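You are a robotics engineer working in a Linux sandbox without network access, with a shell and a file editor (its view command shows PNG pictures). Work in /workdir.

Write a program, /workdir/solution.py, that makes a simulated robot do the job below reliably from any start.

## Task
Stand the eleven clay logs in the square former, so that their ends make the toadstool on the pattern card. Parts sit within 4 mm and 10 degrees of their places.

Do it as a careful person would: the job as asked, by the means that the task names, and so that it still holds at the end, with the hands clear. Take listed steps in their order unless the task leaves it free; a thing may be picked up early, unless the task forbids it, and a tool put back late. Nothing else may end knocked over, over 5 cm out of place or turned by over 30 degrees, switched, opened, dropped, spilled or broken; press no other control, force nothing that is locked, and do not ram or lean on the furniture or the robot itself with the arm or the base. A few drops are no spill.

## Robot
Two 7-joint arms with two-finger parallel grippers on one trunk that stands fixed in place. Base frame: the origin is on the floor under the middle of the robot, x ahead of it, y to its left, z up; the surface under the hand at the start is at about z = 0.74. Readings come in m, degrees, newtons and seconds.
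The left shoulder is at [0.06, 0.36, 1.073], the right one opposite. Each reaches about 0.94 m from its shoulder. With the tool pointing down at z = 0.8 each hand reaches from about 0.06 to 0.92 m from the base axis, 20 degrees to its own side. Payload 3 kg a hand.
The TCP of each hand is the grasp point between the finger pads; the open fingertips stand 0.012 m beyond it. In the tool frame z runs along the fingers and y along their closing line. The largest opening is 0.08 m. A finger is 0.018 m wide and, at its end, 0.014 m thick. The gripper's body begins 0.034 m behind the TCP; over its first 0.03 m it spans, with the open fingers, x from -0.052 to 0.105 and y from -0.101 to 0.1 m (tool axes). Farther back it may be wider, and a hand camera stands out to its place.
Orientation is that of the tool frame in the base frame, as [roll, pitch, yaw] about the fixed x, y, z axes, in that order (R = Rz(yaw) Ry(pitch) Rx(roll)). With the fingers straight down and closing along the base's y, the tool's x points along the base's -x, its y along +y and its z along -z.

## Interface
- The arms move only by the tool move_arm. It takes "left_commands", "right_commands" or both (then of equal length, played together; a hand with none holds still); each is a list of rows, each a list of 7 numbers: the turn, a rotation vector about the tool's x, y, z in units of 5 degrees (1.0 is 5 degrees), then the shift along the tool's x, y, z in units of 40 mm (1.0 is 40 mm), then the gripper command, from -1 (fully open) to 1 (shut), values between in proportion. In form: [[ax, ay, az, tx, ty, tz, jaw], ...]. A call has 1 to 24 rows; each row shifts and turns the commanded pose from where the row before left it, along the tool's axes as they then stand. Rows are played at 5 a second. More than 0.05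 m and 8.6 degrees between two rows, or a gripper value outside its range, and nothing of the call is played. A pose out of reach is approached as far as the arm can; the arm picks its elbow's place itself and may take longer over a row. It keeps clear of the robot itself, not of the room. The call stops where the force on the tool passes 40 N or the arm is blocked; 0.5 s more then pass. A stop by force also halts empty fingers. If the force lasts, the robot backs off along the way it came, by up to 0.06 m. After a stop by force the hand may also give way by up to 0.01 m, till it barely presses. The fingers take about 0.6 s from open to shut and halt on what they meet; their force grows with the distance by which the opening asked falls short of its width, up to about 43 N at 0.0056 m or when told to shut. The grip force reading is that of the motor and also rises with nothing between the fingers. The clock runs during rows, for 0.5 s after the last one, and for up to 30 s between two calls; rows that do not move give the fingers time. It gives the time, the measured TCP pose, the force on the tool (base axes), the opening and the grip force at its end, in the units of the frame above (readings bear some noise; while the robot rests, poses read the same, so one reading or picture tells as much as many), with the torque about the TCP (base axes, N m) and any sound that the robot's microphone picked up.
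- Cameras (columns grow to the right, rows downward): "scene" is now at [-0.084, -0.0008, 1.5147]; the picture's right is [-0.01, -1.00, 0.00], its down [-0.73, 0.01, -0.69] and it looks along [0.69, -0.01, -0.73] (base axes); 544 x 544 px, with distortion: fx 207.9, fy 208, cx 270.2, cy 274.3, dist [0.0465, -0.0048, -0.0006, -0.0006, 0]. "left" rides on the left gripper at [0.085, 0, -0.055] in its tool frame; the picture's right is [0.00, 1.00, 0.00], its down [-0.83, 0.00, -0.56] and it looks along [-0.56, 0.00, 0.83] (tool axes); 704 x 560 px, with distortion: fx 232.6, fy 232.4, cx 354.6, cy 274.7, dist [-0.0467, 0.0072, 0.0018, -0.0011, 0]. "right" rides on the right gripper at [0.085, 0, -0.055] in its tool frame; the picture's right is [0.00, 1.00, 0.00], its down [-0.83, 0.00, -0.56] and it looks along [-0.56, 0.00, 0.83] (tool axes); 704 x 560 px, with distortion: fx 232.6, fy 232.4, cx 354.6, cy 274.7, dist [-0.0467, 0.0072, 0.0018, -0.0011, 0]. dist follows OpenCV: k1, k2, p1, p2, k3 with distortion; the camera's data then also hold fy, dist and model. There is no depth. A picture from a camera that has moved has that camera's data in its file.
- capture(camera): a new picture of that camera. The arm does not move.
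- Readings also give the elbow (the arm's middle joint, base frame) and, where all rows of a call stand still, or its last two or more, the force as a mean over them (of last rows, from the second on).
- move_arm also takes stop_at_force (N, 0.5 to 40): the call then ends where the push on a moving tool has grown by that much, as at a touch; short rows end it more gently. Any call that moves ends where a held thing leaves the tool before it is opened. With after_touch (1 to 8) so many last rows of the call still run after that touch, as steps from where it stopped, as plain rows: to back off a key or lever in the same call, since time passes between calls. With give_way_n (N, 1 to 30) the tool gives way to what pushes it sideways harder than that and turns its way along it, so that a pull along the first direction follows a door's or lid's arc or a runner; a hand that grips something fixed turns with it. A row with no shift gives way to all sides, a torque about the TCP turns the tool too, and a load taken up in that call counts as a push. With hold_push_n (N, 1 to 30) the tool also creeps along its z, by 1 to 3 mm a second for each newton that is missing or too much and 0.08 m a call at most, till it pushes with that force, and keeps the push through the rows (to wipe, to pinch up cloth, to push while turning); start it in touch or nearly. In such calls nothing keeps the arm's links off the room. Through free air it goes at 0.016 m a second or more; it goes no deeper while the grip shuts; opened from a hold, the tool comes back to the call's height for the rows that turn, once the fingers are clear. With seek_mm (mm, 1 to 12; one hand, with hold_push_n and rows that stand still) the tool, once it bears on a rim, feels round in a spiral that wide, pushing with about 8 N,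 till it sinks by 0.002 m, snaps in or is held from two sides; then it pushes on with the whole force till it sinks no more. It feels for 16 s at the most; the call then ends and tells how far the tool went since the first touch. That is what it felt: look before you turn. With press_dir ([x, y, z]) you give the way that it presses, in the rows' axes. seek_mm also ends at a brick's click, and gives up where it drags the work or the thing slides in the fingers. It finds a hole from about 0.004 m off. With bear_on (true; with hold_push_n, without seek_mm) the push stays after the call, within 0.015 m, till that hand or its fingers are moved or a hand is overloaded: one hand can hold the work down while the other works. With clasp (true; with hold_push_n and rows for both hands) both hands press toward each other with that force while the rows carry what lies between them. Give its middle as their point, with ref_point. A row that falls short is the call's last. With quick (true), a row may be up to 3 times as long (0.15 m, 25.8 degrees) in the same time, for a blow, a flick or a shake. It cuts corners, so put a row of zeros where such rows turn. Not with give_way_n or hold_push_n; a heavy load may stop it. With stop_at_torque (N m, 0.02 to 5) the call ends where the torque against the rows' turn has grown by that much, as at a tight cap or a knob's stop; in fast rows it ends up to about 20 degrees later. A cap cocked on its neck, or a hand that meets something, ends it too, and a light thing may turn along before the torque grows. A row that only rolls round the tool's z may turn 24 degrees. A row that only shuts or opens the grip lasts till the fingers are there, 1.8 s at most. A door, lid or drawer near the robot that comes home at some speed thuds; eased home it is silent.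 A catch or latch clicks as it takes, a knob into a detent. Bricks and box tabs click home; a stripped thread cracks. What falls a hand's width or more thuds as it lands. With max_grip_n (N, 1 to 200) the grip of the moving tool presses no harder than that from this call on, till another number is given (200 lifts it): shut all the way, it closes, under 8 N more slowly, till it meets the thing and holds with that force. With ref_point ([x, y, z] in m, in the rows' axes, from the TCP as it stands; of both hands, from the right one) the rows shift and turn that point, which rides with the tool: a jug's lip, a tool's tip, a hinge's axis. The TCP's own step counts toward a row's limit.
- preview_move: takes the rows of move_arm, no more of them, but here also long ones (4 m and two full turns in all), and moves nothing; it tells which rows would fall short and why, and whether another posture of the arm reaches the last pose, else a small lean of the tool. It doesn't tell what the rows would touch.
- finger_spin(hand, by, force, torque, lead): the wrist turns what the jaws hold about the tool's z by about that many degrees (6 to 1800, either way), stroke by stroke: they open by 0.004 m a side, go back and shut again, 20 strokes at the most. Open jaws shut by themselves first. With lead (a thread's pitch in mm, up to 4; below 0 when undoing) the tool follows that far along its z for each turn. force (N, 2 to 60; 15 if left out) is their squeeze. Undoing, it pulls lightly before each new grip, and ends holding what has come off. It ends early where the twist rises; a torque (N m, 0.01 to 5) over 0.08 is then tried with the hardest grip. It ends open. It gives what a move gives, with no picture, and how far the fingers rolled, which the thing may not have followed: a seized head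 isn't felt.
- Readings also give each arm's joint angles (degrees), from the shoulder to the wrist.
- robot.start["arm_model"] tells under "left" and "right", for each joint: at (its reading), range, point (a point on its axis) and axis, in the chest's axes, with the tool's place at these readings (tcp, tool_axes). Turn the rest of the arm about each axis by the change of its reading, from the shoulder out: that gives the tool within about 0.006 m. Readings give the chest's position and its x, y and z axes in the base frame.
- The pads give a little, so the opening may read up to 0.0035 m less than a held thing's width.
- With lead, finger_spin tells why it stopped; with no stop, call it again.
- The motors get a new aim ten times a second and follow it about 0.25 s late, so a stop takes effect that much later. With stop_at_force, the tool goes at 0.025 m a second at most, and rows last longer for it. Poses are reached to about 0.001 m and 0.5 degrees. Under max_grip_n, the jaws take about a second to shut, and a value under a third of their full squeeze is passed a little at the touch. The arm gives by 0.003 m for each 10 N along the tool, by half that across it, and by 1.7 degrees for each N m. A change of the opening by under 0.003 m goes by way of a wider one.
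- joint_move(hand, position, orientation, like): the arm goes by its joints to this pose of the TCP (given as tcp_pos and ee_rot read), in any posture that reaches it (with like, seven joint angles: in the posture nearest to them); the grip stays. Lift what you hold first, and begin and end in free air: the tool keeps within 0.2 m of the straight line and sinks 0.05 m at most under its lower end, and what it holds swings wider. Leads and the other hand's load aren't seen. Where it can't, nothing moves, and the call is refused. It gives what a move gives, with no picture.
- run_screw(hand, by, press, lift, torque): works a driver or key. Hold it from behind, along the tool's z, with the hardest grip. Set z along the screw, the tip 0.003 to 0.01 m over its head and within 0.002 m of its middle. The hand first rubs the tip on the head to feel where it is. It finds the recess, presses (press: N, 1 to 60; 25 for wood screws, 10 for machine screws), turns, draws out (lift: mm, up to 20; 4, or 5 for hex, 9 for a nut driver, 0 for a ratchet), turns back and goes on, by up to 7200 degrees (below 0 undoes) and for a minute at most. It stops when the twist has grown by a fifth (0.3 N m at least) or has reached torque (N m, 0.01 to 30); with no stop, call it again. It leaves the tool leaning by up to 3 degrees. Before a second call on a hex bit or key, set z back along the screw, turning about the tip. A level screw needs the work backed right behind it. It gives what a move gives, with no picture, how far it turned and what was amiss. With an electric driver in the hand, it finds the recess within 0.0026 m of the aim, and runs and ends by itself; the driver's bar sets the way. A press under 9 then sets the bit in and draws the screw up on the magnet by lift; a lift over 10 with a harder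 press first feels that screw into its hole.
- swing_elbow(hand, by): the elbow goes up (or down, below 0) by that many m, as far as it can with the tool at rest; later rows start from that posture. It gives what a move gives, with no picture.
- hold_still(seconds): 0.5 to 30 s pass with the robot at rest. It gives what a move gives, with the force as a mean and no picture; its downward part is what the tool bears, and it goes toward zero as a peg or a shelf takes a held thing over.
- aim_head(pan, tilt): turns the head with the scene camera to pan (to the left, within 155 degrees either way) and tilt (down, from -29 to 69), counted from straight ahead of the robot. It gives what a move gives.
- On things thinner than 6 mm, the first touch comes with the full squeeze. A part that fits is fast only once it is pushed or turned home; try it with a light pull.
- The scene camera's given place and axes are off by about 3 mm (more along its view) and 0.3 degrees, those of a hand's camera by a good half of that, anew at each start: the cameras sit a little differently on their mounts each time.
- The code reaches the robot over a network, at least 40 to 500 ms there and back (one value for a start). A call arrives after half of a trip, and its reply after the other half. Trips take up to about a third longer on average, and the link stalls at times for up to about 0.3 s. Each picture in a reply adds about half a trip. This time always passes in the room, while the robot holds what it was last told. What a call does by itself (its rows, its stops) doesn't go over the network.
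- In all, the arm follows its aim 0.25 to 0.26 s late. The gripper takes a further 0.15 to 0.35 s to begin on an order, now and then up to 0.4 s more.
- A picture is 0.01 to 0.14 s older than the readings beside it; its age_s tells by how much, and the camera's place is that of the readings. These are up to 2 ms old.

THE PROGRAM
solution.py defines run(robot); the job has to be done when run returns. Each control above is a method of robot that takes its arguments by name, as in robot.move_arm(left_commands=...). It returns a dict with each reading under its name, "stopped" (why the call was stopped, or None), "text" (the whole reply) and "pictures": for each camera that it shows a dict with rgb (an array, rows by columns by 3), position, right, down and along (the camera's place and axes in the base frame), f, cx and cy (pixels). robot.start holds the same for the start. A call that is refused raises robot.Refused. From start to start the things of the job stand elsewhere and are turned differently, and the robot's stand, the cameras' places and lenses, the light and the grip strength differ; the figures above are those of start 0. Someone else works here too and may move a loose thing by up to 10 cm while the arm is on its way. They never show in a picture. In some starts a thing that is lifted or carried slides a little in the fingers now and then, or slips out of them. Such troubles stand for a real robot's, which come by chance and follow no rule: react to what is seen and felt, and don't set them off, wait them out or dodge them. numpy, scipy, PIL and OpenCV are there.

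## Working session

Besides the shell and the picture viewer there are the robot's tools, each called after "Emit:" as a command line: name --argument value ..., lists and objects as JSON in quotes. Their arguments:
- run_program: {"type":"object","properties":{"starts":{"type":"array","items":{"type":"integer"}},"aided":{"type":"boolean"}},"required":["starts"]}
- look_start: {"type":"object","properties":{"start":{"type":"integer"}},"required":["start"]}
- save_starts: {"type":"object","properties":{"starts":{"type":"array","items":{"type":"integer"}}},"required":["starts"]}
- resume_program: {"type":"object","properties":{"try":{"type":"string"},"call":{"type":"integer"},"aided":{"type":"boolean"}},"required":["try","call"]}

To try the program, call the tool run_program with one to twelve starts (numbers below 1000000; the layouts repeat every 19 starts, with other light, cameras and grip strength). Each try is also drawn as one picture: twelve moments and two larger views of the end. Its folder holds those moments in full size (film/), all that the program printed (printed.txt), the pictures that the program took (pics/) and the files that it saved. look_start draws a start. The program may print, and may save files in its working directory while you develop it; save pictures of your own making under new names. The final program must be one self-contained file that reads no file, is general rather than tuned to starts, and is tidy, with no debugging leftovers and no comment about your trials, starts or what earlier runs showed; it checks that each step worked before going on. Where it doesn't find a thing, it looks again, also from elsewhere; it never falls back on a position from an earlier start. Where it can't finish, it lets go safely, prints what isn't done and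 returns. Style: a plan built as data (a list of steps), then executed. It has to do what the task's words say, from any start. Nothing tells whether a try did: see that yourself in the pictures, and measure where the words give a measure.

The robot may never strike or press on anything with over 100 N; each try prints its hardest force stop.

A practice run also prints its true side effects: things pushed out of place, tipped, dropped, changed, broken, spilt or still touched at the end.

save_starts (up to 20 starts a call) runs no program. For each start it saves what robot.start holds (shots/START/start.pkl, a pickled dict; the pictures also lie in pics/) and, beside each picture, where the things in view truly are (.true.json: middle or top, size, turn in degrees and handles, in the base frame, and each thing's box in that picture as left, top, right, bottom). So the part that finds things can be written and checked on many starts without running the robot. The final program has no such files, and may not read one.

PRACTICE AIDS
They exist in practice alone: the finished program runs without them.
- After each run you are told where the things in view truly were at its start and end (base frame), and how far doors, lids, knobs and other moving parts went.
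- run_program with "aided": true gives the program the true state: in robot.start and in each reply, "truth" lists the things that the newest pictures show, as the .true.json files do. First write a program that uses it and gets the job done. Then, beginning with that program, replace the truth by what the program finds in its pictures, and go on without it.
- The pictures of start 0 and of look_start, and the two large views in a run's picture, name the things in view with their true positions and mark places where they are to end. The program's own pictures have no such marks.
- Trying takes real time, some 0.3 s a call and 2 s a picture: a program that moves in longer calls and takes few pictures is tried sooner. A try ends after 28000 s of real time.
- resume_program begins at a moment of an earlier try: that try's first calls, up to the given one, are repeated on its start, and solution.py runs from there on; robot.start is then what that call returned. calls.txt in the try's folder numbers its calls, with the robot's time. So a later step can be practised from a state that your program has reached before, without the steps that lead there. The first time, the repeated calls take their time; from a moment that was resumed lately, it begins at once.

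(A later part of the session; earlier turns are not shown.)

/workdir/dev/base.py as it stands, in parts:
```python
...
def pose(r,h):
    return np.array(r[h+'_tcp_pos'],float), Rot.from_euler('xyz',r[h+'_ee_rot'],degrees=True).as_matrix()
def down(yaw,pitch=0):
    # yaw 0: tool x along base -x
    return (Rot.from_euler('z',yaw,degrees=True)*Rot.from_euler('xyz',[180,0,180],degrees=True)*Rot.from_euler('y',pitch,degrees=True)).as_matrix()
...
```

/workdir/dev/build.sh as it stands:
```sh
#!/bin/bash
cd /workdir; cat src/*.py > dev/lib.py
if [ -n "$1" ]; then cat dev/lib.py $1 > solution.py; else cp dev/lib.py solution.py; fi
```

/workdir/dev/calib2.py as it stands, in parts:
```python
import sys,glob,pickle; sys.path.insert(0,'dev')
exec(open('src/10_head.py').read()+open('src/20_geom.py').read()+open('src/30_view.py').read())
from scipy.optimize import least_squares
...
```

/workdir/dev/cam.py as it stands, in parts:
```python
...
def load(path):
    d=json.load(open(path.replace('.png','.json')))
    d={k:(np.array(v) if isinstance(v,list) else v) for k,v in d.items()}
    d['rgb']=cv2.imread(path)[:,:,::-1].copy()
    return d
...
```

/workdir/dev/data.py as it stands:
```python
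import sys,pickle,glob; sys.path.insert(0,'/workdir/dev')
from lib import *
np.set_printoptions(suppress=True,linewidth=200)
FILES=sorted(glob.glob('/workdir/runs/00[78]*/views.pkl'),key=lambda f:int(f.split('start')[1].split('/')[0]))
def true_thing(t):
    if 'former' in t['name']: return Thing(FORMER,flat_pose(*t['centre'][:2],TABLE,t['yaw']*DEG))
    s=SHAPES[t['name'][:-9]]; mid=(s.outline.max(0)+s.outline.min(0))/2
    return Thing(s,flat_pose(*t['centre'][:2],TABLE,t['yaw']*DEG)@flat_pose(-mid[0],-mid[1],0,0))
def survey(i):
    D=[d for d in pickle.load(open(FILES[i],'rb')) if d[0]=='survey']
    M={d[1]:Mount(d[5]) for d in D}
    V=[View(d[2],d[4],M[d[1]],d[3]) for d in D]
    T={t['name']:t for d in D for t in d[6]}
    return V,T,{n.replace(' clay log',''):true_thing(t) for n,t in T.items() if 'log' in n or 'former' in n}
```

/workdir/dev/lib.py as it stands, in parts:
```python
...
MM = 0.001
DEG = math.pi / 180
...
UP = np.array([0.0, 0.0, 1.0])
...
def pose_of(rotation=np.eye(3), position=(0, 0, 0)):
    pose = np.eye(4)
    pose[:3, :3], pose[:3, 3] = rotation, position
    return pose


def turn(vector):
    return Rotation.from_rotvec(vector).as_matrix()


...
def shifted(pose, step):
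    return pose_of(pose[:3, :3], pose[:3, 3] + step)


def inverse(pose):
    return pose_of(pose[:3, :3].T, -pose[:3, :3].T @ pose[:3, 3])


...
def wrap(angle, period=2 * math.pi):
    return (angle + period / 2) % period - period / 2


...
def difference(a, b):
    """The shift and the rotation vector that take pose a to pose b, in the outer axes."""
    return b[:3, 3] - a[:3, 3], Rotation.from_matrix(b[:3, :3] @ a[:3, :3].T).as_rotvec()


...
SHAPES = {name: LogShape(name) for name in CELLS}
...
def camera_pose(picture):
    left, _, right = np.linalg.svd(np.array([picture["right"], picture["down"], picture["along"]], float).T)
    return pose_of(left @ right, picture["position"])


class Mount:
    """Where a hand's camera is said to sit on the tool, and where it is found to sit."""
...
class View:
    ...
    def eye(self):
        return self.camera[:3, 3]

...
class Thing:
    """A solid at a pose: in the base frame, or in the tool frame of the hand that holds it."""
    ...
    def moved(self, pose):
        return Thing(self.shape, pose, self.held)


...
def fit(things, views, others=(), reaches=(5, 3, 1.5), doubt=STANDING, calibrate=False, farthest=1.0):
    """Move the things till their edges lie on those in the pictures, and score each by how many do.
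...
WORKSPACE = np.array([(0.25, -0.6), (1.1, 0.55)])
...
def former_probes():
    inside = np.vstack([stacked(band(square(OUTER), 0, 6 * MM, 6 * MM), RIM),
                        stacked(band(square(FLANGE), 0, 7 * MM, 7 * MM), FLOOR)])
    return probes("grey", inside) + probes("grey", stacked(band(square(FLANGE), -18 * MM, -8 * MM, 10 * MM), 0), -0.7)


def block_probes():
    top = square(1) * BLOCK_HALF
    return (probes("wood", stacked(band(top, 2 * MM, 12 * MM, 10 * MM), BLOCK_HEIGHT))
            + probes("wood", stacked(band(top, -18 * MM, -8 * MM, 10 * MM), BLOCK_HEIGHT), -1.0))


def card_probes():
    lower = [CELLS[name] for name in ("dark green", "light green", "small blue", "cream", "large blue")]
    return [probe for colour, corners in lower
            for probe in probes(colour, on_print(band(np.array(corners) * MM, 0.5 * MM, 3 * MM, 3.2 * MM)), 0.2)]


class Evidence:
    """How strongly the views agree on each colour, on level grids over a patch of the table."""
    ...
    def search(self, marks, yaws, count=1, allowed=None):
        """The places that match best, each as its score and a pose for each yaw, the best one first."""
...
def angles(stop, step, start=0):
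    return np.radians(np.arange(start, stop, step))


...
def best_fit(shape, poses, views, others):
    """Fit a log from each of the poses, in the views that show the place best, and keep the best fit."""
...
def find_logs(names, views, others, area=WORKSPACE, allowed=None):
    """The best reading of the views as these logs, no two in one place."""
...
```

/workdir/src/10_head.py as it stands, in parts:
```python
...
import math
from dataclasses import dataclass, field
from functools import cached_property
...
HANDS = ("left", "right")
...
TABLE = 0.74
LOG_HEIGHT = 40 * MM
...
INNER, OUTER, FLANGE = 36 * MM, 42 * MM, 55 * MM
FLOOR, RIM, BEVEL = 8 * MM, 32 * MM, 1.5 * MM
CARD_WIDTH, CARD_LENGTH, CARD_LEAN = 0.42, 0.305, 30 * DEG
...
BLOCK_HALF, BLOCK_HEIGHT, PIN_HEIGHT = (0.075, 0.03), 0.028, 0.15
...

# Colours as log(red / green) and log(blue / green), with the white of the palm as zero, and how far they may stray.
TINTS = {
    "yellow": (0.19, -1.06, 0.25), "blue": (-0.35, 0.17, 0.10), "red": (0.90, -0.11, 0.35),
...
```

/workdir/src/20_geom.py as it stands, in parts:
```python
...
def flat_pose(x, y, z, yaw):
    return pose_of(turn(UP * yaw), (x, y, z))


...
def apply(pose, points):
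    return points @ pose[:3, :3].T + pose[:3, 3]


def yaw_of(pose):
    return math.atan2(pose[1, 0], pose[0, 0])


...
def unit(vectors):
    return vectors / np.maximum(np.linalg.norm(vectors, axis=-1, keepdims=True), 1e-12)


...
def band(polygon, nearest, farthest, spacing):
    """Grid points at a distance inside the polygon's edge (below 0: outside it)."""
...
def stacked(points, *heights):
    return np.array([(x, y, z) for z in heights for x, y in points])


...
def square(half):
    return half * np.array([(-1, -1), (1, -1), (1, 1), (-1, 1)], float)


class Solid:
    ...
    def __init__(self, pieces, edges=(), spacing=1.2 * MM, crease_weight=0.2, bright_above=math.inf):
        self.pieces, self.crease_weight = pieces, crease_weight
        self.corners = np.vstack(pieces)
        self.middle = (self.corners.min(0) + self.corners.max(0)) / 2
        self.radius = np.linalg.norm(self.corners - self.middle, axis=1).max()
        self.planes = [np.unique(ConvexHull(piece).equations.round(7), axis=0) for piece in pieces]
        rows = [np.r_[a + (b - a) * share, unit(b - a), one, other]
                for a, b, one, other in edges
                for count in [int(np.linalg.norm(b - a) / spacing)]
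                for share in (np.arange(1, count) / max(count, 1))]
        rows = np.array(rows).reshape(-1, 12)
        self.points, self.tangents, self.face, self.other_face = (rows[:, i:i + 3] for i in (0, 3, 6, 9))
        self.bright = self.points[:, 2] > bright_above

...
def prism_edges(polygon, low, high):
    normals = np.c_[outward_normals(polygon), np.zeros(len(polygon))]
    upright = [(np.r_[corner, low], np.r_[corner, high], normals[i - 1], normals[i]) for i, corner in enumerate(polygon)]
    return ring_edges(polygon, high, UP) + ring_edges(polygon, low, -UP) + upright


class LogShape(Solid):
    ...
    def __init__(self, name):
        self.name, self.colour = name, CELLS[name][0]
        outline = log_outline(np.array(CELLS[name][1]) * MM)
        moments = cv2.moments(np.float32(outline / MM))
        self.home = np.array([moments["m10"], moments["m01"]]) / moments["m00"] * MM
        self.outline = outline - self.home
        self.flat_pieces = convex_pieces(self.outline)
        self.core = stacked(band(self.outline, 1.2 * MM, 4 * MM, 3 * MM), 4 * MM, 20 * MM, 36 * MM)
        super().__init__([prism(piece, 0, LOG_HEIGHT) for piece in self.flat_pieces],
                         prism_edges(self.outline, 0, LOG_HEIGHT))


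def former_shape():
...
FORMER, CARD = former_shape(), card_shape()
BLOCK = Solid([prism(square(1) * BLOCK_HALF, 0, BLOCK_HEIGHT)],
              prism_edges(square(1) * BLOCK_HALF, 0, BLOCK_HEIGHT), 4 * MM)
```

```bash
cd /workdir; ls runs/006_start3/pics | head -8; head -5 runs/006_start3/calls.txt | cut -c1-200; cat > src/50_arm.py <<'E'


# ---------------------------------------------------------------- the arms

MAX_OPENING, FINGERTIP = 80 * MM, 12 * MM
WRIST_BACK, WRIST_ASIDE, FOREARM_KINK = 0.207, 0.088, 12 * DEG


def tool_pose(position, heading=0.0, pitch=0.0):
    """Fingers down. At heading 0 the camera is on the robot's side and looks ahead; pitch swings the fingers ahead."""
    return pose_of(turn(UP * heading) @ np.diag([-1.0, 1.0, -1.0]) @ turn((0, -pitch, 0)), position)


def raised(pose, by):
    return shifted(pose, UP * by)


class Arm:
    def __init__(self, robot, hand):
        self.robot, self.hand, self.side = robot, hand, 1 if hand == "left" else -1
        model = robot.start["arm_model"][hand]
        self.shoulder, elbow, wrist = np.array(model["point"])[[0, 3, 4]] + robot.start["chest position"]
        self.upper, self.fore = np.linalg.norm(elbow - self.shoulder), np.linalg.norm(wrist - elbow)
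        self.bend_range, self.roll_range = np.radians(model["range"][5:])
        self.read(robot.start)
        self.aim, self.asked_opening = self.pose, MAX_OPENING
        self.mount = Mount(inverse(self.pose) @ camera_pose(robot.start["pictures"][hand]))

    def read(self, reply):
        def value(name):
            return reply[f"{self.hand}_{name}"]
        self.pose = pose_of(Rotation.from_euler("xyz", value("ee_rot"), degrees=True).as_matrix(), value("tcp_pos"))
        self.opening, self.stopped = value("grip_width"), reply["stopped"]

    def strain(self, pose):
        """How awkward the pose is for this arm: 0 if easy, infinite if out of reach."""
        x, y, z = (pose[:3, 3] - self.shoulder) @ pose[:3, :3] - (0, 0, WRIST_BACK)
        aside = math.hypot(x, y) - WRIST_ASIDE
        span, longest = math.hypot(aside, z), self.upper + self.fore
        roll = abs(wrap(-self.side * math.atan2(y, -x) - self.roll_range.mean())) - np.ptp(self.roll_range) / 2
        across = -self.side * pose[1, 3]
        if not 0.25 < span < longest - 5 * MM or roll > 8 * DEG or across > 0.25:
            return math.inf
        fold = math.acos((self.fore ** 2 + span ** 2 - self.upper ** 2) / (2 * self.fore * span))
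        if math.atan2(aside, z) - fold - FOREARM_KINK < self.bend_range[0] + 6 * DEG:
            return math.inf
        return max(span - longest + 0.035, 0) / 0.015 + max(roll + 20 * DEG, 0) / (12 * DEG) + max(across, 0) / 0.15

    def heading(self, pose):
        """The hand's heading, counted so that turning from one to another never passes the wrist's stop."""
        x, y, _ = pose[:3, 3] - WRIST_BACK * pose[:3, 2] - self.shoulder
        middle = math.atan2(y, x) + self.side * self.roll_range.mean()
        return middle + wrap(math.atan2(-pose[0, 1], pose[1, 1]) - middle)

    def course(self, start, poses, step):
        """Poses one row apart, along straight lines from the start through the given ones."""
        course = [start]
        for end in poses:
            start = course[-1]
            swing = self.heading(end) - self.heading(start)
            swing = wrap(swing) if abs(wrap(swing)) < 15 * DEG else swing
            shift, tip = difference(start, pose_of(turn(-UP * swing) @ end[:3, :3], end[:3, 3]))
            count = math.ceil(max(np.linalg.norm(shift) / step, math.hypot(swing, np.linalg.norm(tip)) / (8 * DEG)) - 1e-6)
            course += [pose_of(turn(UP * swing * share) @ turn(tip * share) @ start[:3, :3], start[:3, 3] + shift * share)
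                       for share in np.arange(1, count + 1) / max(count, 1)]
        return course

    def row(self, shift=np.zeros(3), rotation=np.zeros(3)):
        jaw = np.clip(1 - 2 * self.asked_opening / MAX_OPENING, -1, 1)
        return [float(value) for value in (*(rotation / (5 * DEG)), *(shift / (40 * MM)), jaw)]

    def play(self, rows, **options):
        for first in range(0, len(rows), 24):
            self.read(self.robot.move_arm(**{f"{self.hand}_commands": rows[first:first + 24]}, **options))
            if self.stopped:
                break

    def move(self, *poses, step=40 * MM, rest=0, **options):
        """Go through the poses, then rest for so many rows. Tells whether the last pose was reached."""
        course = self.course(self.aim, poses, step)
        rows = [self.row(*difference(np.eye(4), inverse(a) @ b)) for a, b in zip(course, course[1:])]
        self.play(rows + [self.row()] * rest or [self.row()], **options)
        shift, rotation = difference(self.pose, poses[-1])
        reached = not self.stopped and np.linalg.norm(shift) < 8 * MM and np.linalg.norm(rotation) < 3 * DEG
        self.aim = poses[-1] if reached else self.pose
        return reached

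    def settle(self, pose, within, tries=2, **options):
        """Take up the little by which the joints fall short of the pose."""
        for _ in range(tries):
            shift, rotation = difference(self.pose, pose)
            if np.linalg.norm(shift) + np.linalg.norm(rotation) * 20 * MM < within:
                break
            self.aim = self.pose
            if not self.move(pose, rest=1, **options):
                return False
        return True

    def set_opening(self, opening, **options):
        self.asked_opening = opening
        self.play([self.row()], **options)

    def look(self):
        picture = self.robot.capture(camera=self.hand)["pictures"][self.hand]
        return View(picture, self.pose, self.mount, self.opening)
E
python3 - <<'E'
import sys; sys.path.insert(0,'/workdir/dev')
from lib import *
for n,s in SHAPES.items():
    P=s.outline+s.home; d=np.linalg.norm(P[:,None]-P,axis=2); i,j=np.unravel_index(d.argmax(),d.shape)
    print(n,np.round(s.home*1e3,1),'diam',round(d.max()*1e3,1),np.round((P[i]+P[j])*500,1),round(math.degrees(math.atan2(*(P[i]-P[j])[::-1]))%180),np.round(P*1e3,1).tolist())
E
```

```text
000_left.json
000_left.png
000_right.json
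000_right.png
000_scene.json
000_scene.png
002_left.json
002_left.png
1 3.0 s move_arm
2 3.3 s capture
3 6.6 s move_arm
4 6.9 s capture
5 10.2 s move_arm
yellow [-28.4  28.1] diam 34.9 [-23.3  23.1] 45 [[-35.5, 35.5], [-35.5, 10.7], [-34.9, 10.5], [-30.4, 20.3], [-19.3, 31.4], [-10.9, 34.9], [-11.0, 35.5]]
curved blue [28.4 28.1] diam 34.9 [23.3 23.1] 135 [[35.5, 35.5], [11.0, 35.5], [10.9, 34.9], [19.3, 31.4], [30.4, 20.3], [34.9, 10.5], [35.5, 10.7]]
large red [-1.7 22.2] diam 40.3 [ 1.9 19.1] 35 [[-14.6, 7.5], [5.7, 7.5], [18.3, 30.8], [6.9, 35.5], [-6.9, 35.5], [-18.4, 30.7]]
small red [-24.   15.5] diam 27.5 [-27.3  18.7] 55 [[-35.2, 7.5], [-15.6, 7.5], [-19.3, 30.0], [-29.6, 19.7]]
medium red [21.1 15.5] diam 28.4 [21.   7.5] 0 [[6.8, 7.5], [35.2, 7.5], [29.6, 19.7], [19.1, 30.2]]
brown [-0.7  2.2] diam 64.3 [-0.2  5.9] 180 [[-32.2, 6.5], [-32.3, 5.9], [-8.9, -4.5], [5.9, -4.5], [31.9, 5.9], [31.8, 6.5]]
small blue [-24.7 -10.2] diam 35.1 [-25.4  -8.1] 125 [[-35.5, -22.5], [-15.4, -22.5], [-9.6, -5.3], [-35.5, 6.2]]
cream [ -2.8 -14.5] diam 26.1 [ -4.4 -14. ] 41 [[-14.3, -22.5], [6.5, -22.5], [5.5, -5.5], [-8.6, -5.5]]
large blue [ 22.4 -10.7] diam 40.2 [21.5 -8.1] 46 [[7.5, -22.5], [35.5, -22.5], [35.5, 6.3], [6.5, -5.3]]
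dark green [-14.2 -29.3] diam 48.1 [-12.2 -29.5] 14 [[-35.5, -35.5], [2.7, -35.5], [11.0, -23.5], [-35.5, -23.5]]
light green [ 21.7 -29.8] diam 33.8 [ 19.7 -29.5] 21 [[4.0, -35.5], [35.5, -35.5], [35.5, -23.5], [12.3, -23.5]]
```

```bash
cd /workdir; python3 - <<'E'
p='src/10_head.py'; s=open(p).read()
s=s.replace('''
# Colours as log''','''
# Where the pads sit flat on a log, the best way first: closing direction in degrees, and the point between them in mm.
GRIPS = {
    "yellow": [(135, -30.2, 30.4)],
    "curved blue": [(45, 30.2, 30.4)],
    "large red": [(90, -1.7, 21.5), (152, -4.3, 23)],
    "small red": [(90, -21.5, 18.7), (155, -22.5, 13.7)],
    "medium red": [(90, 19.1, 18.8), (152, 24.4, 13.7), (45, 16.3, 15.5)],
    "brown": [(90, -1.5, 1)],
    "small blue": [(0, -22.6, -6), (66, -29.8, -10.6)],
    "cream": [(90, -1.8, -14)],
    "large blue": [(0, 21, -10), (112, 30.3, -10.2)],
    "dark green": [(90, -14.7, -29.5)],
    "light green": [(90, 22, -29.5)],
}

# Colours as log''')
open(p,'w').write(s)
p='src/20_geom.py'; s=open(p).read()
s=s.replace('''        self.labels''','''        self.labels''')
s=s.replace('''        self.bright = self''','''        self.skin = self.points[::2]
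        self.bright = self''')
s=s.replace('''                         prism_edges(self.outline, 0, LOG_HEIGHT))
''','''                         prism_edges(self.outline, 0, LOG_HEIGHT))
        self.skin = np.vstack([self.skin, stacked(band(self.outline, 2 * MM, 1, 6 * MM), LOG_HEIGHT)])
''')
open(p,'w').write(s)
E
cat > src/60_plan.py <<'E'


# ---------------------------------------------------------------- choosing grips and ways

GRIP_DEPTH = 7 * MM
LOG_TOPS = FLOOR + LOG_HEIGHT
CARRY = TABLE + LOG_TOPS + LOG_HEIGHT + FINGERTIP + 6 * MM
HOVER = 25 * MM
PITCHES = np.radians([0, -7, 7, -14, 14, -22, -30, -38])
RELAY_COST = 9


def hand_boxes(opening):
    """The hand as boxes in the tool frame: their low and their high corners."""
    half = opening / MM / 2
    fingers = np.array([[(-9, half, -4), (9, half + 15, 12)], [(-10, half + 3, -14), (10, half + 23, -4)],
                        [(-11, half + 6, -34), (11, half + 31, -14)]])
    body = [[(-35, -102, -110), (35, 102, -34)], [(-53, -30, -110), (107, 30, -34)], [(-70, -70, -300), (70, 70, -110)]]
    return np.sort(np.concatenate([fingers, fingers * (1, -1, 1), body]), axis=1) * MM


class Room:
    """What a hand has to keep clear of. The card's face counts as a wall, as other cards stand in line with it."""

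    def __init__(self, card, block, things):
        self.wall = card.pose @ pose_of(turn((0, CARD_LEAN, 0)))
        clouds = [apply(thing.pose, thing.shape.skin) for thing in things]
        if block:
            pins = stacked(band(square(1) * (0.06, 0.012), -1 * MM, 1, 8 * MM), *np.arange(0, PIN_HEIGHT + 0.01, 0.025))
            clouds += [apply(block.pose, np.vstack([BLOCK.skin, pins]))]
        self.points = np.vstack(clouds)

    def clearance(self, pose, opening):
        boxes = hand_boxes(opening)
        middles, halves = boxes.mean(1), np.ptp(boxes, axis=1) / 2

        def nearest(plane, axis):
            return (apply(plane, middles) @ axis - halves @ np.abs(axis @ plane[:3, :3])).min()

        near = self.points[np.linalg.norm(self.points - pose[:3, 3], axis=1) < 0.2]
        gaps = (np.abs(apply(inverse(pose), near)[:, None] - middles) - halves).max(2)
        return min(gaps.min(initial=1), nearest(pose, UP) - TABLE + 2 * MM,
                   nearest(inverse(self.wall) @ pose, np.array([-1, 0, 0])) - 4 * MM)


@dataclass(eq=False)
class Hold:
    """A way for an arm to hold a log: the tool's pose in the log's frame, and the width between the pads."""
    arm: Arm
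    tool: np.ndarray
    width: float
    cost: float
    firm: bool
    opening: float = 0.0


def pinch(outline, angle, point):
    """The middle and the width of the part of an outline that pads closing along this angle take between them."""
    axis = np.array([math.cos(angle), math.sin(angle)])
    ring = np.linspace(outline, np.roll(outline, -1, 0), 200).reshape(-1, 2) - point
    along = ring[np.abs(ring @ (-axis[1], axis[0])) < 8.7 * MM] @ axis
    return point + axis * (along.max() + along.min()) / 2, np.ptp(along)


def upright_holds(shape, arms):
    """The flat grips on a standing log, and a less sure one across its two farthest corners."""
    grips = [(angle * DEG, np.array(point) * MM - shape.home, rank * 1.5, True)
             for rank, (angle, *point) in enumerate(GRIPS[shape.name])]
    a, b = max(itertools.combinations(shape.outline, 2), key=lambda pair: np.linalg.norm(pair[0] - pair[1]))
    grips.append((math.atan2(*(b - a)[::-1]), (a + b) / 2, 4, False))
    holds = []
    for angle, point, cost, firm in grips:
        point, width = pinch(shape.outline, angle, point)
        for arm, heading, pitch in itertools.product(arms, (angle - 90 * DEG, angle + 90 * DEG), PITCHES):
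            tool = tool_pose((*point, LOG_HEIGHT - GRIP_DEPTH), heading, pitch) @ pose_of(position=-UP * FINGERTIP)
            holds.append(Hold(arm, tool, width, cost + abs(pitch) / (8 * DEG), firm))
    return holds


def cost_at(hold, log_pose, room):
    """What it costs to use the hold on a log at this pose, and the opening that the fingers have room for there."""
    tool = log_pose @ hold.tool
    strain = max(hold.arm.strain(raised(tool, by)) for by in (0, 70 * MM))
    if strain < math.inf:
        for cost, gap, margin in ((0, 7 * MM, 4 * MM), (0.7, 4 * MM, 2.5 * MM), (2.5, 2.5 * MM, 1.2 * MM)):
            opening = min(hold.width + 2 * gap, MAX_OPENING)
            if room.clearance(tool, opening) > margin:
                return strain + cost, opening
    return math.inf, 0.0


def cheapest(costs):
    """The cheapest of (cost, option) pairs, or an infinite cost and None."""
    return min((pair for pair in costs if pair[0] < math.inf), key=lambda pair: pair[0], default=(math.inf, None))


def free_way(arm, goal, opening, room):
    """Poses that lead to the goal: up, across and down, by a detour towards the robot where that is needed."""
    def over(pose, height, pull):
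        inward = unit(np.array([0.4, 0.12 * arm.side, pose[2, 3]]) - pose[:3, 3])
        return shifted(raised(pose, max(height - pose[2, 3], 0)), inward * pull)

    def risk(way):
        return sum((arm.strain(pose) == math.inf) + 100 * max(3 * MM - room.clearance(pose, opening), 0) / MM
                   for pose in arm.course(way[0], way[1:-1], 25 * MM)[1:-1])

    ways = []
    for height, pull in ((CARRY, 0), (CARRY, 0.04), (CARRY, 0.09), (CARRY + 0.04, 0.09), (CARRY + 0.09, 0.16)):
        way = [over(arm.aim, CARRY, 0), over(arm.aim, height, pull), over(goal, height, pull), over(goal, CARRY, 0), goal]
        ways.append((risk(way), way))
        if ways[-1][0] == 0:
            break
    return cheapest(ways)[1]
E
cat > src/70_job.py <<'E'


# ---------------------------------------------------------------- the job

SQUEEZE = 20
FOUND = 0.45

# Where the right hand looks from (x, y, z, heading, pitch); the left hand mirrors it. Later rounds look from elsewhere.
LOOKOUTS = [
    [(0.52, -0.33, 1.0, 0, 0), (0.58, -0.19, 0.94, -40, -15), (0.64, -0.10, 0.93, 60, -20), (0.56, -0.08, 0.96, 5, 10)],
    [(0.46, -0.25, 0.97, -30, -20), (0.44, -0.08, 0.96, 30, -20), (0.62, -0.02, 0.96, -20, -10), (0.64, -0.24, 0.97, 15, -15)],
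]
PARKED = (0.42, -0.48, 1.02, 0, 0)


class Trouble(Exception):
    """A step did not work, and is to be planned again from what is known now."""


class Job:
    def __init__(self, robot):
        self.arms = [Arm(robot, hand) for hand in HANDS]
        self.holds = {name: upright_holds(shape, self.arms) for name, shape in SHAPES.items()}
        self.card = self.block = self.former = self.held = self.busy = None
        self.logs = {}

    # What is known

    def home(self, name, offset=(0, 0), height=FLOOR):
        return self.former.pose @ flat_pose(*(SHAPES[name].home + offset), height, 0)

    def in_former(self, log):
        return np.abs(apply(inverse(self.former.pose), log.pose[:3, 3])[:2]).max() < INNER

    def is_home(self, name):
        if name not in self.logs:
            return False
        shift, rotation = difference(self.home(name), self.logs[name].pose)
        return np.linalg.norm(shift) < 3.2 * MM and np.linalg.norm(rotation) < 8 * DEG

    def things(self):
        return [thing for thing in (self.former, self.held, *self.logs.values()) if thing]

    def room(self, without=None):
        return Room(self.card, self.block, [self.former] + [log for name, log in self.logs.items() if name != without])

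    def before_card(self, points):
        return (points - self.card.pose[:2, 3]) @ self.card.pose[:2, 0] < 0

    # Moving

    def go_to(self, arm, x, y, z, heading, pitch):
        goal = tool_pose((x, -arm.side * y, z), -arm.side * heading * DEG, pitch * DEG)
        return arm.move(*(free_way(arm, goal, arm.asked_opening, self.room()) if self.former else [goal]), rest=3)

    def use(self, arm):
        """Only one arm is over the table at a time."""
        for other in self.arms:
            if other is not arm and self.busy in (other, None):
                self.go_to(other, *PARKED)
        self.busy = arm

    def travel(self, arm, goal):
        self.use(arm)
        if not arm.move(*free_way(arm, goal, arm.asked_opening, self.room()), rest=3):
            raise Trouble(f"the {arm.hand} hand did not arrive ({arm.stopped})")

    # Looking

    def look_around(self, lookouts):
        views = []
        for arm in sorted(self.arms, key=lambda arm: arm is not self.busy):
            self.use(arm)
            arm.asked_opening = MAX_OPENING
            for lookout in lookouts:
                self.go_to(arm, *lookout)
                views.append(arm.look())
        return views

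    def survey(self):
        views = self.look_around(LOOKOUTS[0])
        evidence = Evidence(views, WORKSPACE, 4 * MM)
        self.card = Thing(CARD, evidence.search(card_probes(), angles(13, 2, -12))[0][1][0])
        self.block = Thing(BLOCK, evidence.search(block_probes(), angles(180, 10))[0][1][0])
        self.former = Thing(FORMER, evidence.search(former_probes(), angles(90, 7.5), 1, self.before_card)[0][1][0])
        fit([self.card, self.block, self.former], views, (), (12, 8, 5, 3))
        fit([self.former], views, (), (5, 3, 1.5), calibrate=True)
        for names in (["yellow", "brown", "cream", "dark green", "light green"], list(SHAPES)):
            self.logs = find_logs(names, views, [self.former], allowed=self.before_card)
            fit(self.things(), views, (), (6, 4, 2.5, 1.5), calibrate=True)

    def check_former(self, view):
        """Measure the former again; the logs in it go along."""
        before = self.former.pose
        trial = Thing(FORMER, before)
        fit([trial], [view], self.things(), (7, 4, 2.5, 1.5))
        if trial.score < 0.35:
            around = before[:2, 3] + np.array([(-0.2, -0.2), (0.2, 0.2)])
            pose = Evidence([view], around, 3 * MM).search(former_probes(), angles(90, 6), 1, self.before_card)[0][1][0]
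            trial = Thing(FORMER, pose @ flat_pose(0, 0, 0, wrap(yaw_of(before) - yaw_of(pose), math.pi / 2) - (yaw_of(before) - yaw_of(pose)) * 1) )
            trial.pose = flat_pose(*pose[:3, 3], yaw_of(before) + wrap(yaw_of(pose) - yaw_of(before), math.pi / 2))
            fit([trial], [view], self.things(), (14, 8, 4, 2.5, 1.5))
            if trial.score < 0.35:
                raise Trouble("the former is not where it was")
        for log in self.logs.values():
            if self.in_former(log):
                log.pose = trial.pose @ inverse(before) @ log.pose
        self.former = trial
        return np.linalg.norm(difference(before, trial.pose)[0])

    def check_log(self, name, view):
        """Measure a standing log again, and make sure that no other turn of it fits the picture better."""
        log = self.logs[name]
        starts = [log.pose @ flat_pose(0, 0, 0, yaw) for yaw in angles(360, 30)]
        found = best_fit(log.shape, starts, [view], self.things())
        if found.score < FOUND:
            around = log.pose[:2, 3] + np.array([(-0.17, -0.17), (0.17, 0.17)])
            del self.logs[name]
            self.logs.update(find_logs([name], [view], self.things(), around, self.before_card))
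            raise Trouble(f"the {name} log is not where it was")
        self.logs[name] = found

    # Planning

    def picks(self, name):
        room = self.room(without=name)
        return [(cost, replace(hold, opening=opening))
                for hold in self.holds[name] for cost, opening in [cost_at(hold, self.logs[name].pose, room)]]

    def placings(self, name):
        room = Room(self.card, self.block, [self.former])
        return [cost_at(hold, self.home(name, height=FLOOR + 8 * MM), room)[0] + 15 * (not hold.firm) for hold in self.holds[name]]

    def route(self, picks, placings):
        """The cost of the best way into the former, the hold to pick with, and the hold to change to on the way."""
        direct = cheapest((cost + placing + hold.cost, hold) for (cost, hold), placing in zip(picks, placings))
        first = cheapest((cost + hold.cost, hold) for cost, hold in picks)
        second = cheapest((placing + hold.cost, hold) for (_, hold), placing in zip(picks, placings))
        relayed = RELAY_COST + first[0] + second[0]
        return (*direct, None) if direct[0] <= relayed else (relayed, first[1], second[1])

    def choose_turn(self):
        """The former is square, so the picture may face any of its sides: take the one that suits the arms."""
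        picks, start, options = {name: self.picks(name) for name in self.logs}, self.former.pose, []
        for yaw in angles(360, 90):
            self.former.pose = start @ flat_pose(0, 0, 0, yaw)
            cost = sum(min(self.route(picks[name], self.placings(name))[0], 60) for name in picks)
            options.append((cost - 3 * self.former.pose[0, 1], self.former.pose))
        self.former.pose = cheapest(options)[1]

    def relay_spot(self, name, first, second):
        """A free place among the logs where one hold can put the log down and the other can take it up."""
        room, start = self.room(without=name), self.logs[name].pose
        spots = [(x, y) for x in np.arange(0.46, 0.8, 0.025) for y in self.former.pose[1, 3] / 2 + np.arange(-0.15, 0.16, 0.025)
                 if np.linalg.norm(room.points[:, :2] - (x, y), axis=1).min() > 0.055]
        poses = [flat_pose(*spot, TABLE, yaw) for spot in spots for yaw in angles(360, 30)]
        poses.sort(key=lambda pose: first.arm.strain(pose @ first.tool) + second.arm.strain(pose @ second.tool)
                   + 5 * np.linalg.norm(pose[:3, 3] - start[:3, 3]) + 0.2 * np.linalg.norm(difference(start, pose)[1]))
        for pose in poses:
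            if cost_at(first, pose, room)[0] + cost_at(second, pose, room)[0] < 2:
                return pose
        raise Trouble("there is no free place to change grip")

    # Handling

    def pick(self, name, hold):
        arm, expected = hold.arm, self.logs[name].pose
        self.use(arm)
        arm.asked_opening = hold.opening
        self.travel(arm, raised(expected @ hold.tool, HOVER))
        self.check_log(name, arm.look())
        log = self.logs[name]
        shift, rotation = difference(expected, log.pose)
        if np.linalg.norm(shift) > 2.5 * MM or np.linalg.norm(rotation) > 6 * DEG:
            raise Trouble(f"the {name} log stands otherwise than was thought")
        tool = log.pose @ hold.tool
        arm.aim = arm.pose
        if not (arm.move(raised(tool, 12 * MM), tool, rest=1, stop_at_force=5) and arm.settle(tool, 1 * MM, stop_at_force=5)):
            arm.move(raised(arm.aim, HOVER))
            raise Trouble(f"the fingers met something at the {name} log")
        slip = difference(hold.tool, inverse(log.pose) @ arm.pose)[0] @ hold.tool[:3, :3]
        arm.set_opening(0, max_grip_n=SQUEEZE)
        if abs(arm.opening - hold.width + 0.7 * MM) > 2.5 * MM:
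            arm.set_opening(hold.opening)
            arm.move(raised(arm.aim, HOVER))
            raise Trouble(f"the {name} log is not as wide in the fingers as it should be")
        self.held = Thing(log.shape, shifted(inverse(hold.tool), -slip * (1, 0, 1)), held=True)
        del self.logs[name]

    def check_held(self, view):
        trial = self.held.moved(self.held.pose)
        fit([trial], [view], self.things(), (5, 3, 1.5), np.array([1 * MM, 1 * MM, 0.01 * MM, 1 * DEG, 0.01 * DEG, 2 * DEG]))
        if trial.score < FOUND:
            raise Trouble("the log has moved in the fingers")
        self.held = trial

    def let_go(self, arm, resting):
        """Open the fingers a little, lift the hand off the log, and see how it stands."""
        name = self.held.shape.name
        arm.set_opening(min(arm.opening + 7 * MM, MAX_OPENING))
        self.logs[name], self.held = Thing(SHAPES[name], resting), None
        arm.move(raised(arm.aim, 20 * MM))
        arm.asked_opening = MAX_OPENING
        arm.move(raised(arm.aim, 15 * MM), rest=4)
        return arm.look()

    def put_down(self, arm, spot):
        name = self.held.shape.name
        self.travel(arm, raised(spot, LOG_TOPS) @ inverse(self.held.pose))
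        self.check_held(arm.look())
        tool = spot @ inverse(self.held.pose)
        arm.move(raised(tool, 4 * MM), stop_at_force=4) and arm.move(raised(tool, -2 * MM), step=1 * MM, stop_at_force=2)
        self.check_log(name, self.let_go(arm, spot))

    def set_in(self, arm):
        """Lower the held log past its neighbours' tops well clear of them, slide it inward, and lower it past the rim."""
        shape = self.held.shape
        outward = unit(shape.home - SHAPES["brown"].home) * 5 * MM
        corners = shape.outline + shape.home
        off_walls = (-1.3 * MM + INNER - corners.max(0)).clip(max=0) + (1.3 * MM - INNER - corners.min(0)).clip(min=0)

        def tool(offset, height):
            return self.home(shape.name, offset, height) @ inverse(self.held.pose)

        def look():
            view = arm.look()
            self.check_held(view)
            return self.check_former(view)

        self.travel(arm, tool(outward, LOG_TOPS + 8 * MM))
        if look() > 3 * MM:
            self.travel(arm, tool(outward, LOG_TOPS + 8 * MM))
            look()
        arm.aim = arm.pose
        if not arm.move(tool(outward, LOG_TOPS + 3 * MM), tool(outward, RIM + 4 * MM), tool(off_walls, RIM + 4 * MM),
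                        step=3 * MM, rest=3, stop_at_force=3):
            raise Trouble(f"the {shape.name} log met something above the rim")
        look()
        arm.settle(tool(off_walls, RIM + 3 * MM), 0.5 * MM, 3, stop_at_force=3)
        room = self.room()
        height = next(height for height in np.arange(FLOOR - 0.5 * MM, LOG_TOPS, 0.5 * MM)
                      if min(room.clearance(tool((0, 0), height), arm.opening + gap) for gap in (0, 7 * MM)) > 1 * MM)
        if not arm.move(raised(arm.aim, -7 * MM), step=1.2 * MM, stop_at_force=3):
            raise Trouble(f"the {shape.name} log caught on the rim")
        arm.move(tool((0, 0), RIM - 10 * MM), tool((0, 0), height), step=2 * MM, rest=1, stop_at_force=3)
        view = self.let_go(arm, self.home(shape.name))
        self.check_former(view)
        fit([log for log in self.logs.values() if self.in_former(log)], [view], self.things(), (6, 4, 2.5, 1.5))

    def place(self, name):
        _, hold, then = self.route(self.picks(name), self.placings(name))
        if not hold:
            raise Trouble(f"no grip reaches the {name} log")
        if then:
            spot = self.relay_spot(name, hold, then)
            self.pick(name, hold)
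            self.put_down(hold.arm, spot)
            raise Trouble("relayed")
        self.pick(name, hold)
        self.set_in(hold.arm)


ORDER = ["brown", "large red", "cream", "small red", "medium red", "small blue", "large blue",
         "dark green", "light green", "yellow", "curved blue"]


def run(robot):
    job = Job(robot)
    job.survey()
    job.choose_turn()
    for name in ORDER:
        for attempt in range(4):
            try:
                job.place(name)
                break
            except Trouble as trouble:
                print("TROUBLE", trouble)
                if job.held or name not in job.logs:
                    return
    job.go_to(job.busy, *PARKED)
E
sed -i 's/from dataclasses import dataclass, field/from dataclasses import dataclass, replace/' src/10_head.py
sed -i '/trial = Thing(FORMER, pose @ flat_pose(0, 0, 0, wrap/d' src/70_job.py
dev/build.sh; cat > dev/e6.py <<'E'
import sys,time,types; sys.path.insert(0,'dev')
from data import *
def mkjob(i):
    V,T,G=survey(i)
    job=Job(types.SimpleNamespace(start=pickle.load(open(f'/workdir/shots/{i}/start.pkl','rb'))))
    E=Evidence(V,WORKSPACE,4*MM)
    job.card=Thing(CARD,E.search(card_probes(),angles(13,2,-12))[0][1][0]); fit([job.card],V,(),(12,8,5,3))
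    dx=round((job.card.pose[0,3]-0.825)/0.05)*0.05
    job.block=Thing(BLOCK,E.search(block_probes(),angles(180,10))[0][1][0]); fit([job.block],V,(),(12,8,5,3))
    if job.block.score<0.25: job.block.pose=flat_pose(0.672,-0.485,TABLE,0)
    job.former=G.pop('square cane former'); job.logs=G
    return job
def desc(h): return 'None' if h is None else f"{h.arm.hand[0]}{'' if h.firm else '~'}{round(math.degrees(math.asin(h.tool[2,0])))*1 or ''}"
if __name__=='__main__':
  for i in range(int(sys.argv[1]),19,2):
    job=mkjob(i); t0=time.time(); job.choose_turn(); out=[]
    for n in ORDER:
        c,h,t=job.route(job.picks(n),job.placings(n)); s=f"{c:.0f}:{desc(h)}"
        if t:
            try: s+='>'+desc(t)+str(np.round(job.relay_spot(n,h,t)[:2,3],2))
            except Trouble: s+='NOSPOT'
        out.append(s); job.logs[n]=Thing(SHAPES[n],job.home(n))
    print(i,round(yaw_of(job.former.pose)/DEG)+90,*out,round(time.time()-t0),flush=True)
E
export OMP_NUM_THREADS=1; python3 dev/e6.py 0 > /tmp/a & python3 dev/e6.py 1 > /tmp/b; wait; cat /tmp/a /tmp/b | sort -n
```

```text
0 70 0:l 0:l 0:r 0:r 0:r inf:None 0:l 0:r 0:r 0:l 1:l-7 6
1 62 1:r 1:l 1:l 0:r 3:r 2:l 2:r 1:r 0:r 0:r 0:r 6
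2 -17 0:l 0:l 0:l 0:l 0:r 2:r 0:r 0:r 0:r 15:l~-14>l[0.76 0.16] 0:r 7
3 22 0:l 0:l 1:r 0:l 0:r 0:l 0:r 0:l 0:l 14:l~-7>l[0.74 0.  ] 0:r 8
4 -2 0:r 1:r 2:r 2:r-7 0:r 0:r 0:r 1:r 1:l 2:l-7 0:r 7
5 270 0:l 0:l 14:l~-7>l[0.79 0.17] 0:l 0:l 0:l 6:r30 0:l 2:l-14 1:l 0:l 5
6 249 0:r 5:l30 0:r 2:r-14 0:r 0:l 13:r~>r[ 0.79 -0.16] 0:r 0:r 0:l 0:r 7
7 200 0:l 0:l 1:l-7 1:l 0:l 1:l-7 3:r-14 2:l-14 1:l 0:l 0:l 5
8 -31 0:l 0:l 0:l 0:l 3:r-14 0:l 2:l7 1:l 0:l 3:l7 0:l 5
9 -24 0:l 0:l 3:l 0:l 1:l 11:r-7>l[ 0.69 -0.  ] 2:r 2:l 0:l 2:l-7 2:r14 5
10 11 0:r 0:l 0:r 2:l-7 0:l 3:r14 3:r-14 0:r 0:l 0:l 0:r 6
11 23 0:l 2:l 0:l 0:l 0:l 3:l-14 0:l 0:l 15:r~-14>r[ 0.79 -0.13] 0:l 0:r 7
12 13 0:r 0:r 0:r 1:r 0:r 0:r 0:r 0:r 0:r 0:r 0:r 7
13 -26 0:r 1:r 0:r 1:r 0:r 1:l 0:r 0:r 1:l 2:l-14 0:r 6
14 35 1:l 1:l 0:r 0:r 1:r-7 0:r 1:r 0:r 2:l 0:r 1:r-7 6
15 -20 6:l22 3:r-14 2:r-7 1:l 4:r-7 0:l 10:r38 0:l 0:l 1:l-7 1:r-7 4
16 247 4:l-14 0:r 3:l14 0:r 0:r 0:r 0:r 17:r~22>r[0.71 0.02] 1:r 0:r 2:r7 6
17 11 0:l 1:l-7 0:r 0:l 0:r 0:l 0:r 1:r 1:l 0:l 0:l 7
18 5 9:l>r[0.49 0.02] 0:r inf:None 0:r 0:r 7:r30 0:r 3:r14 0:r 0:r 0:r 5
```

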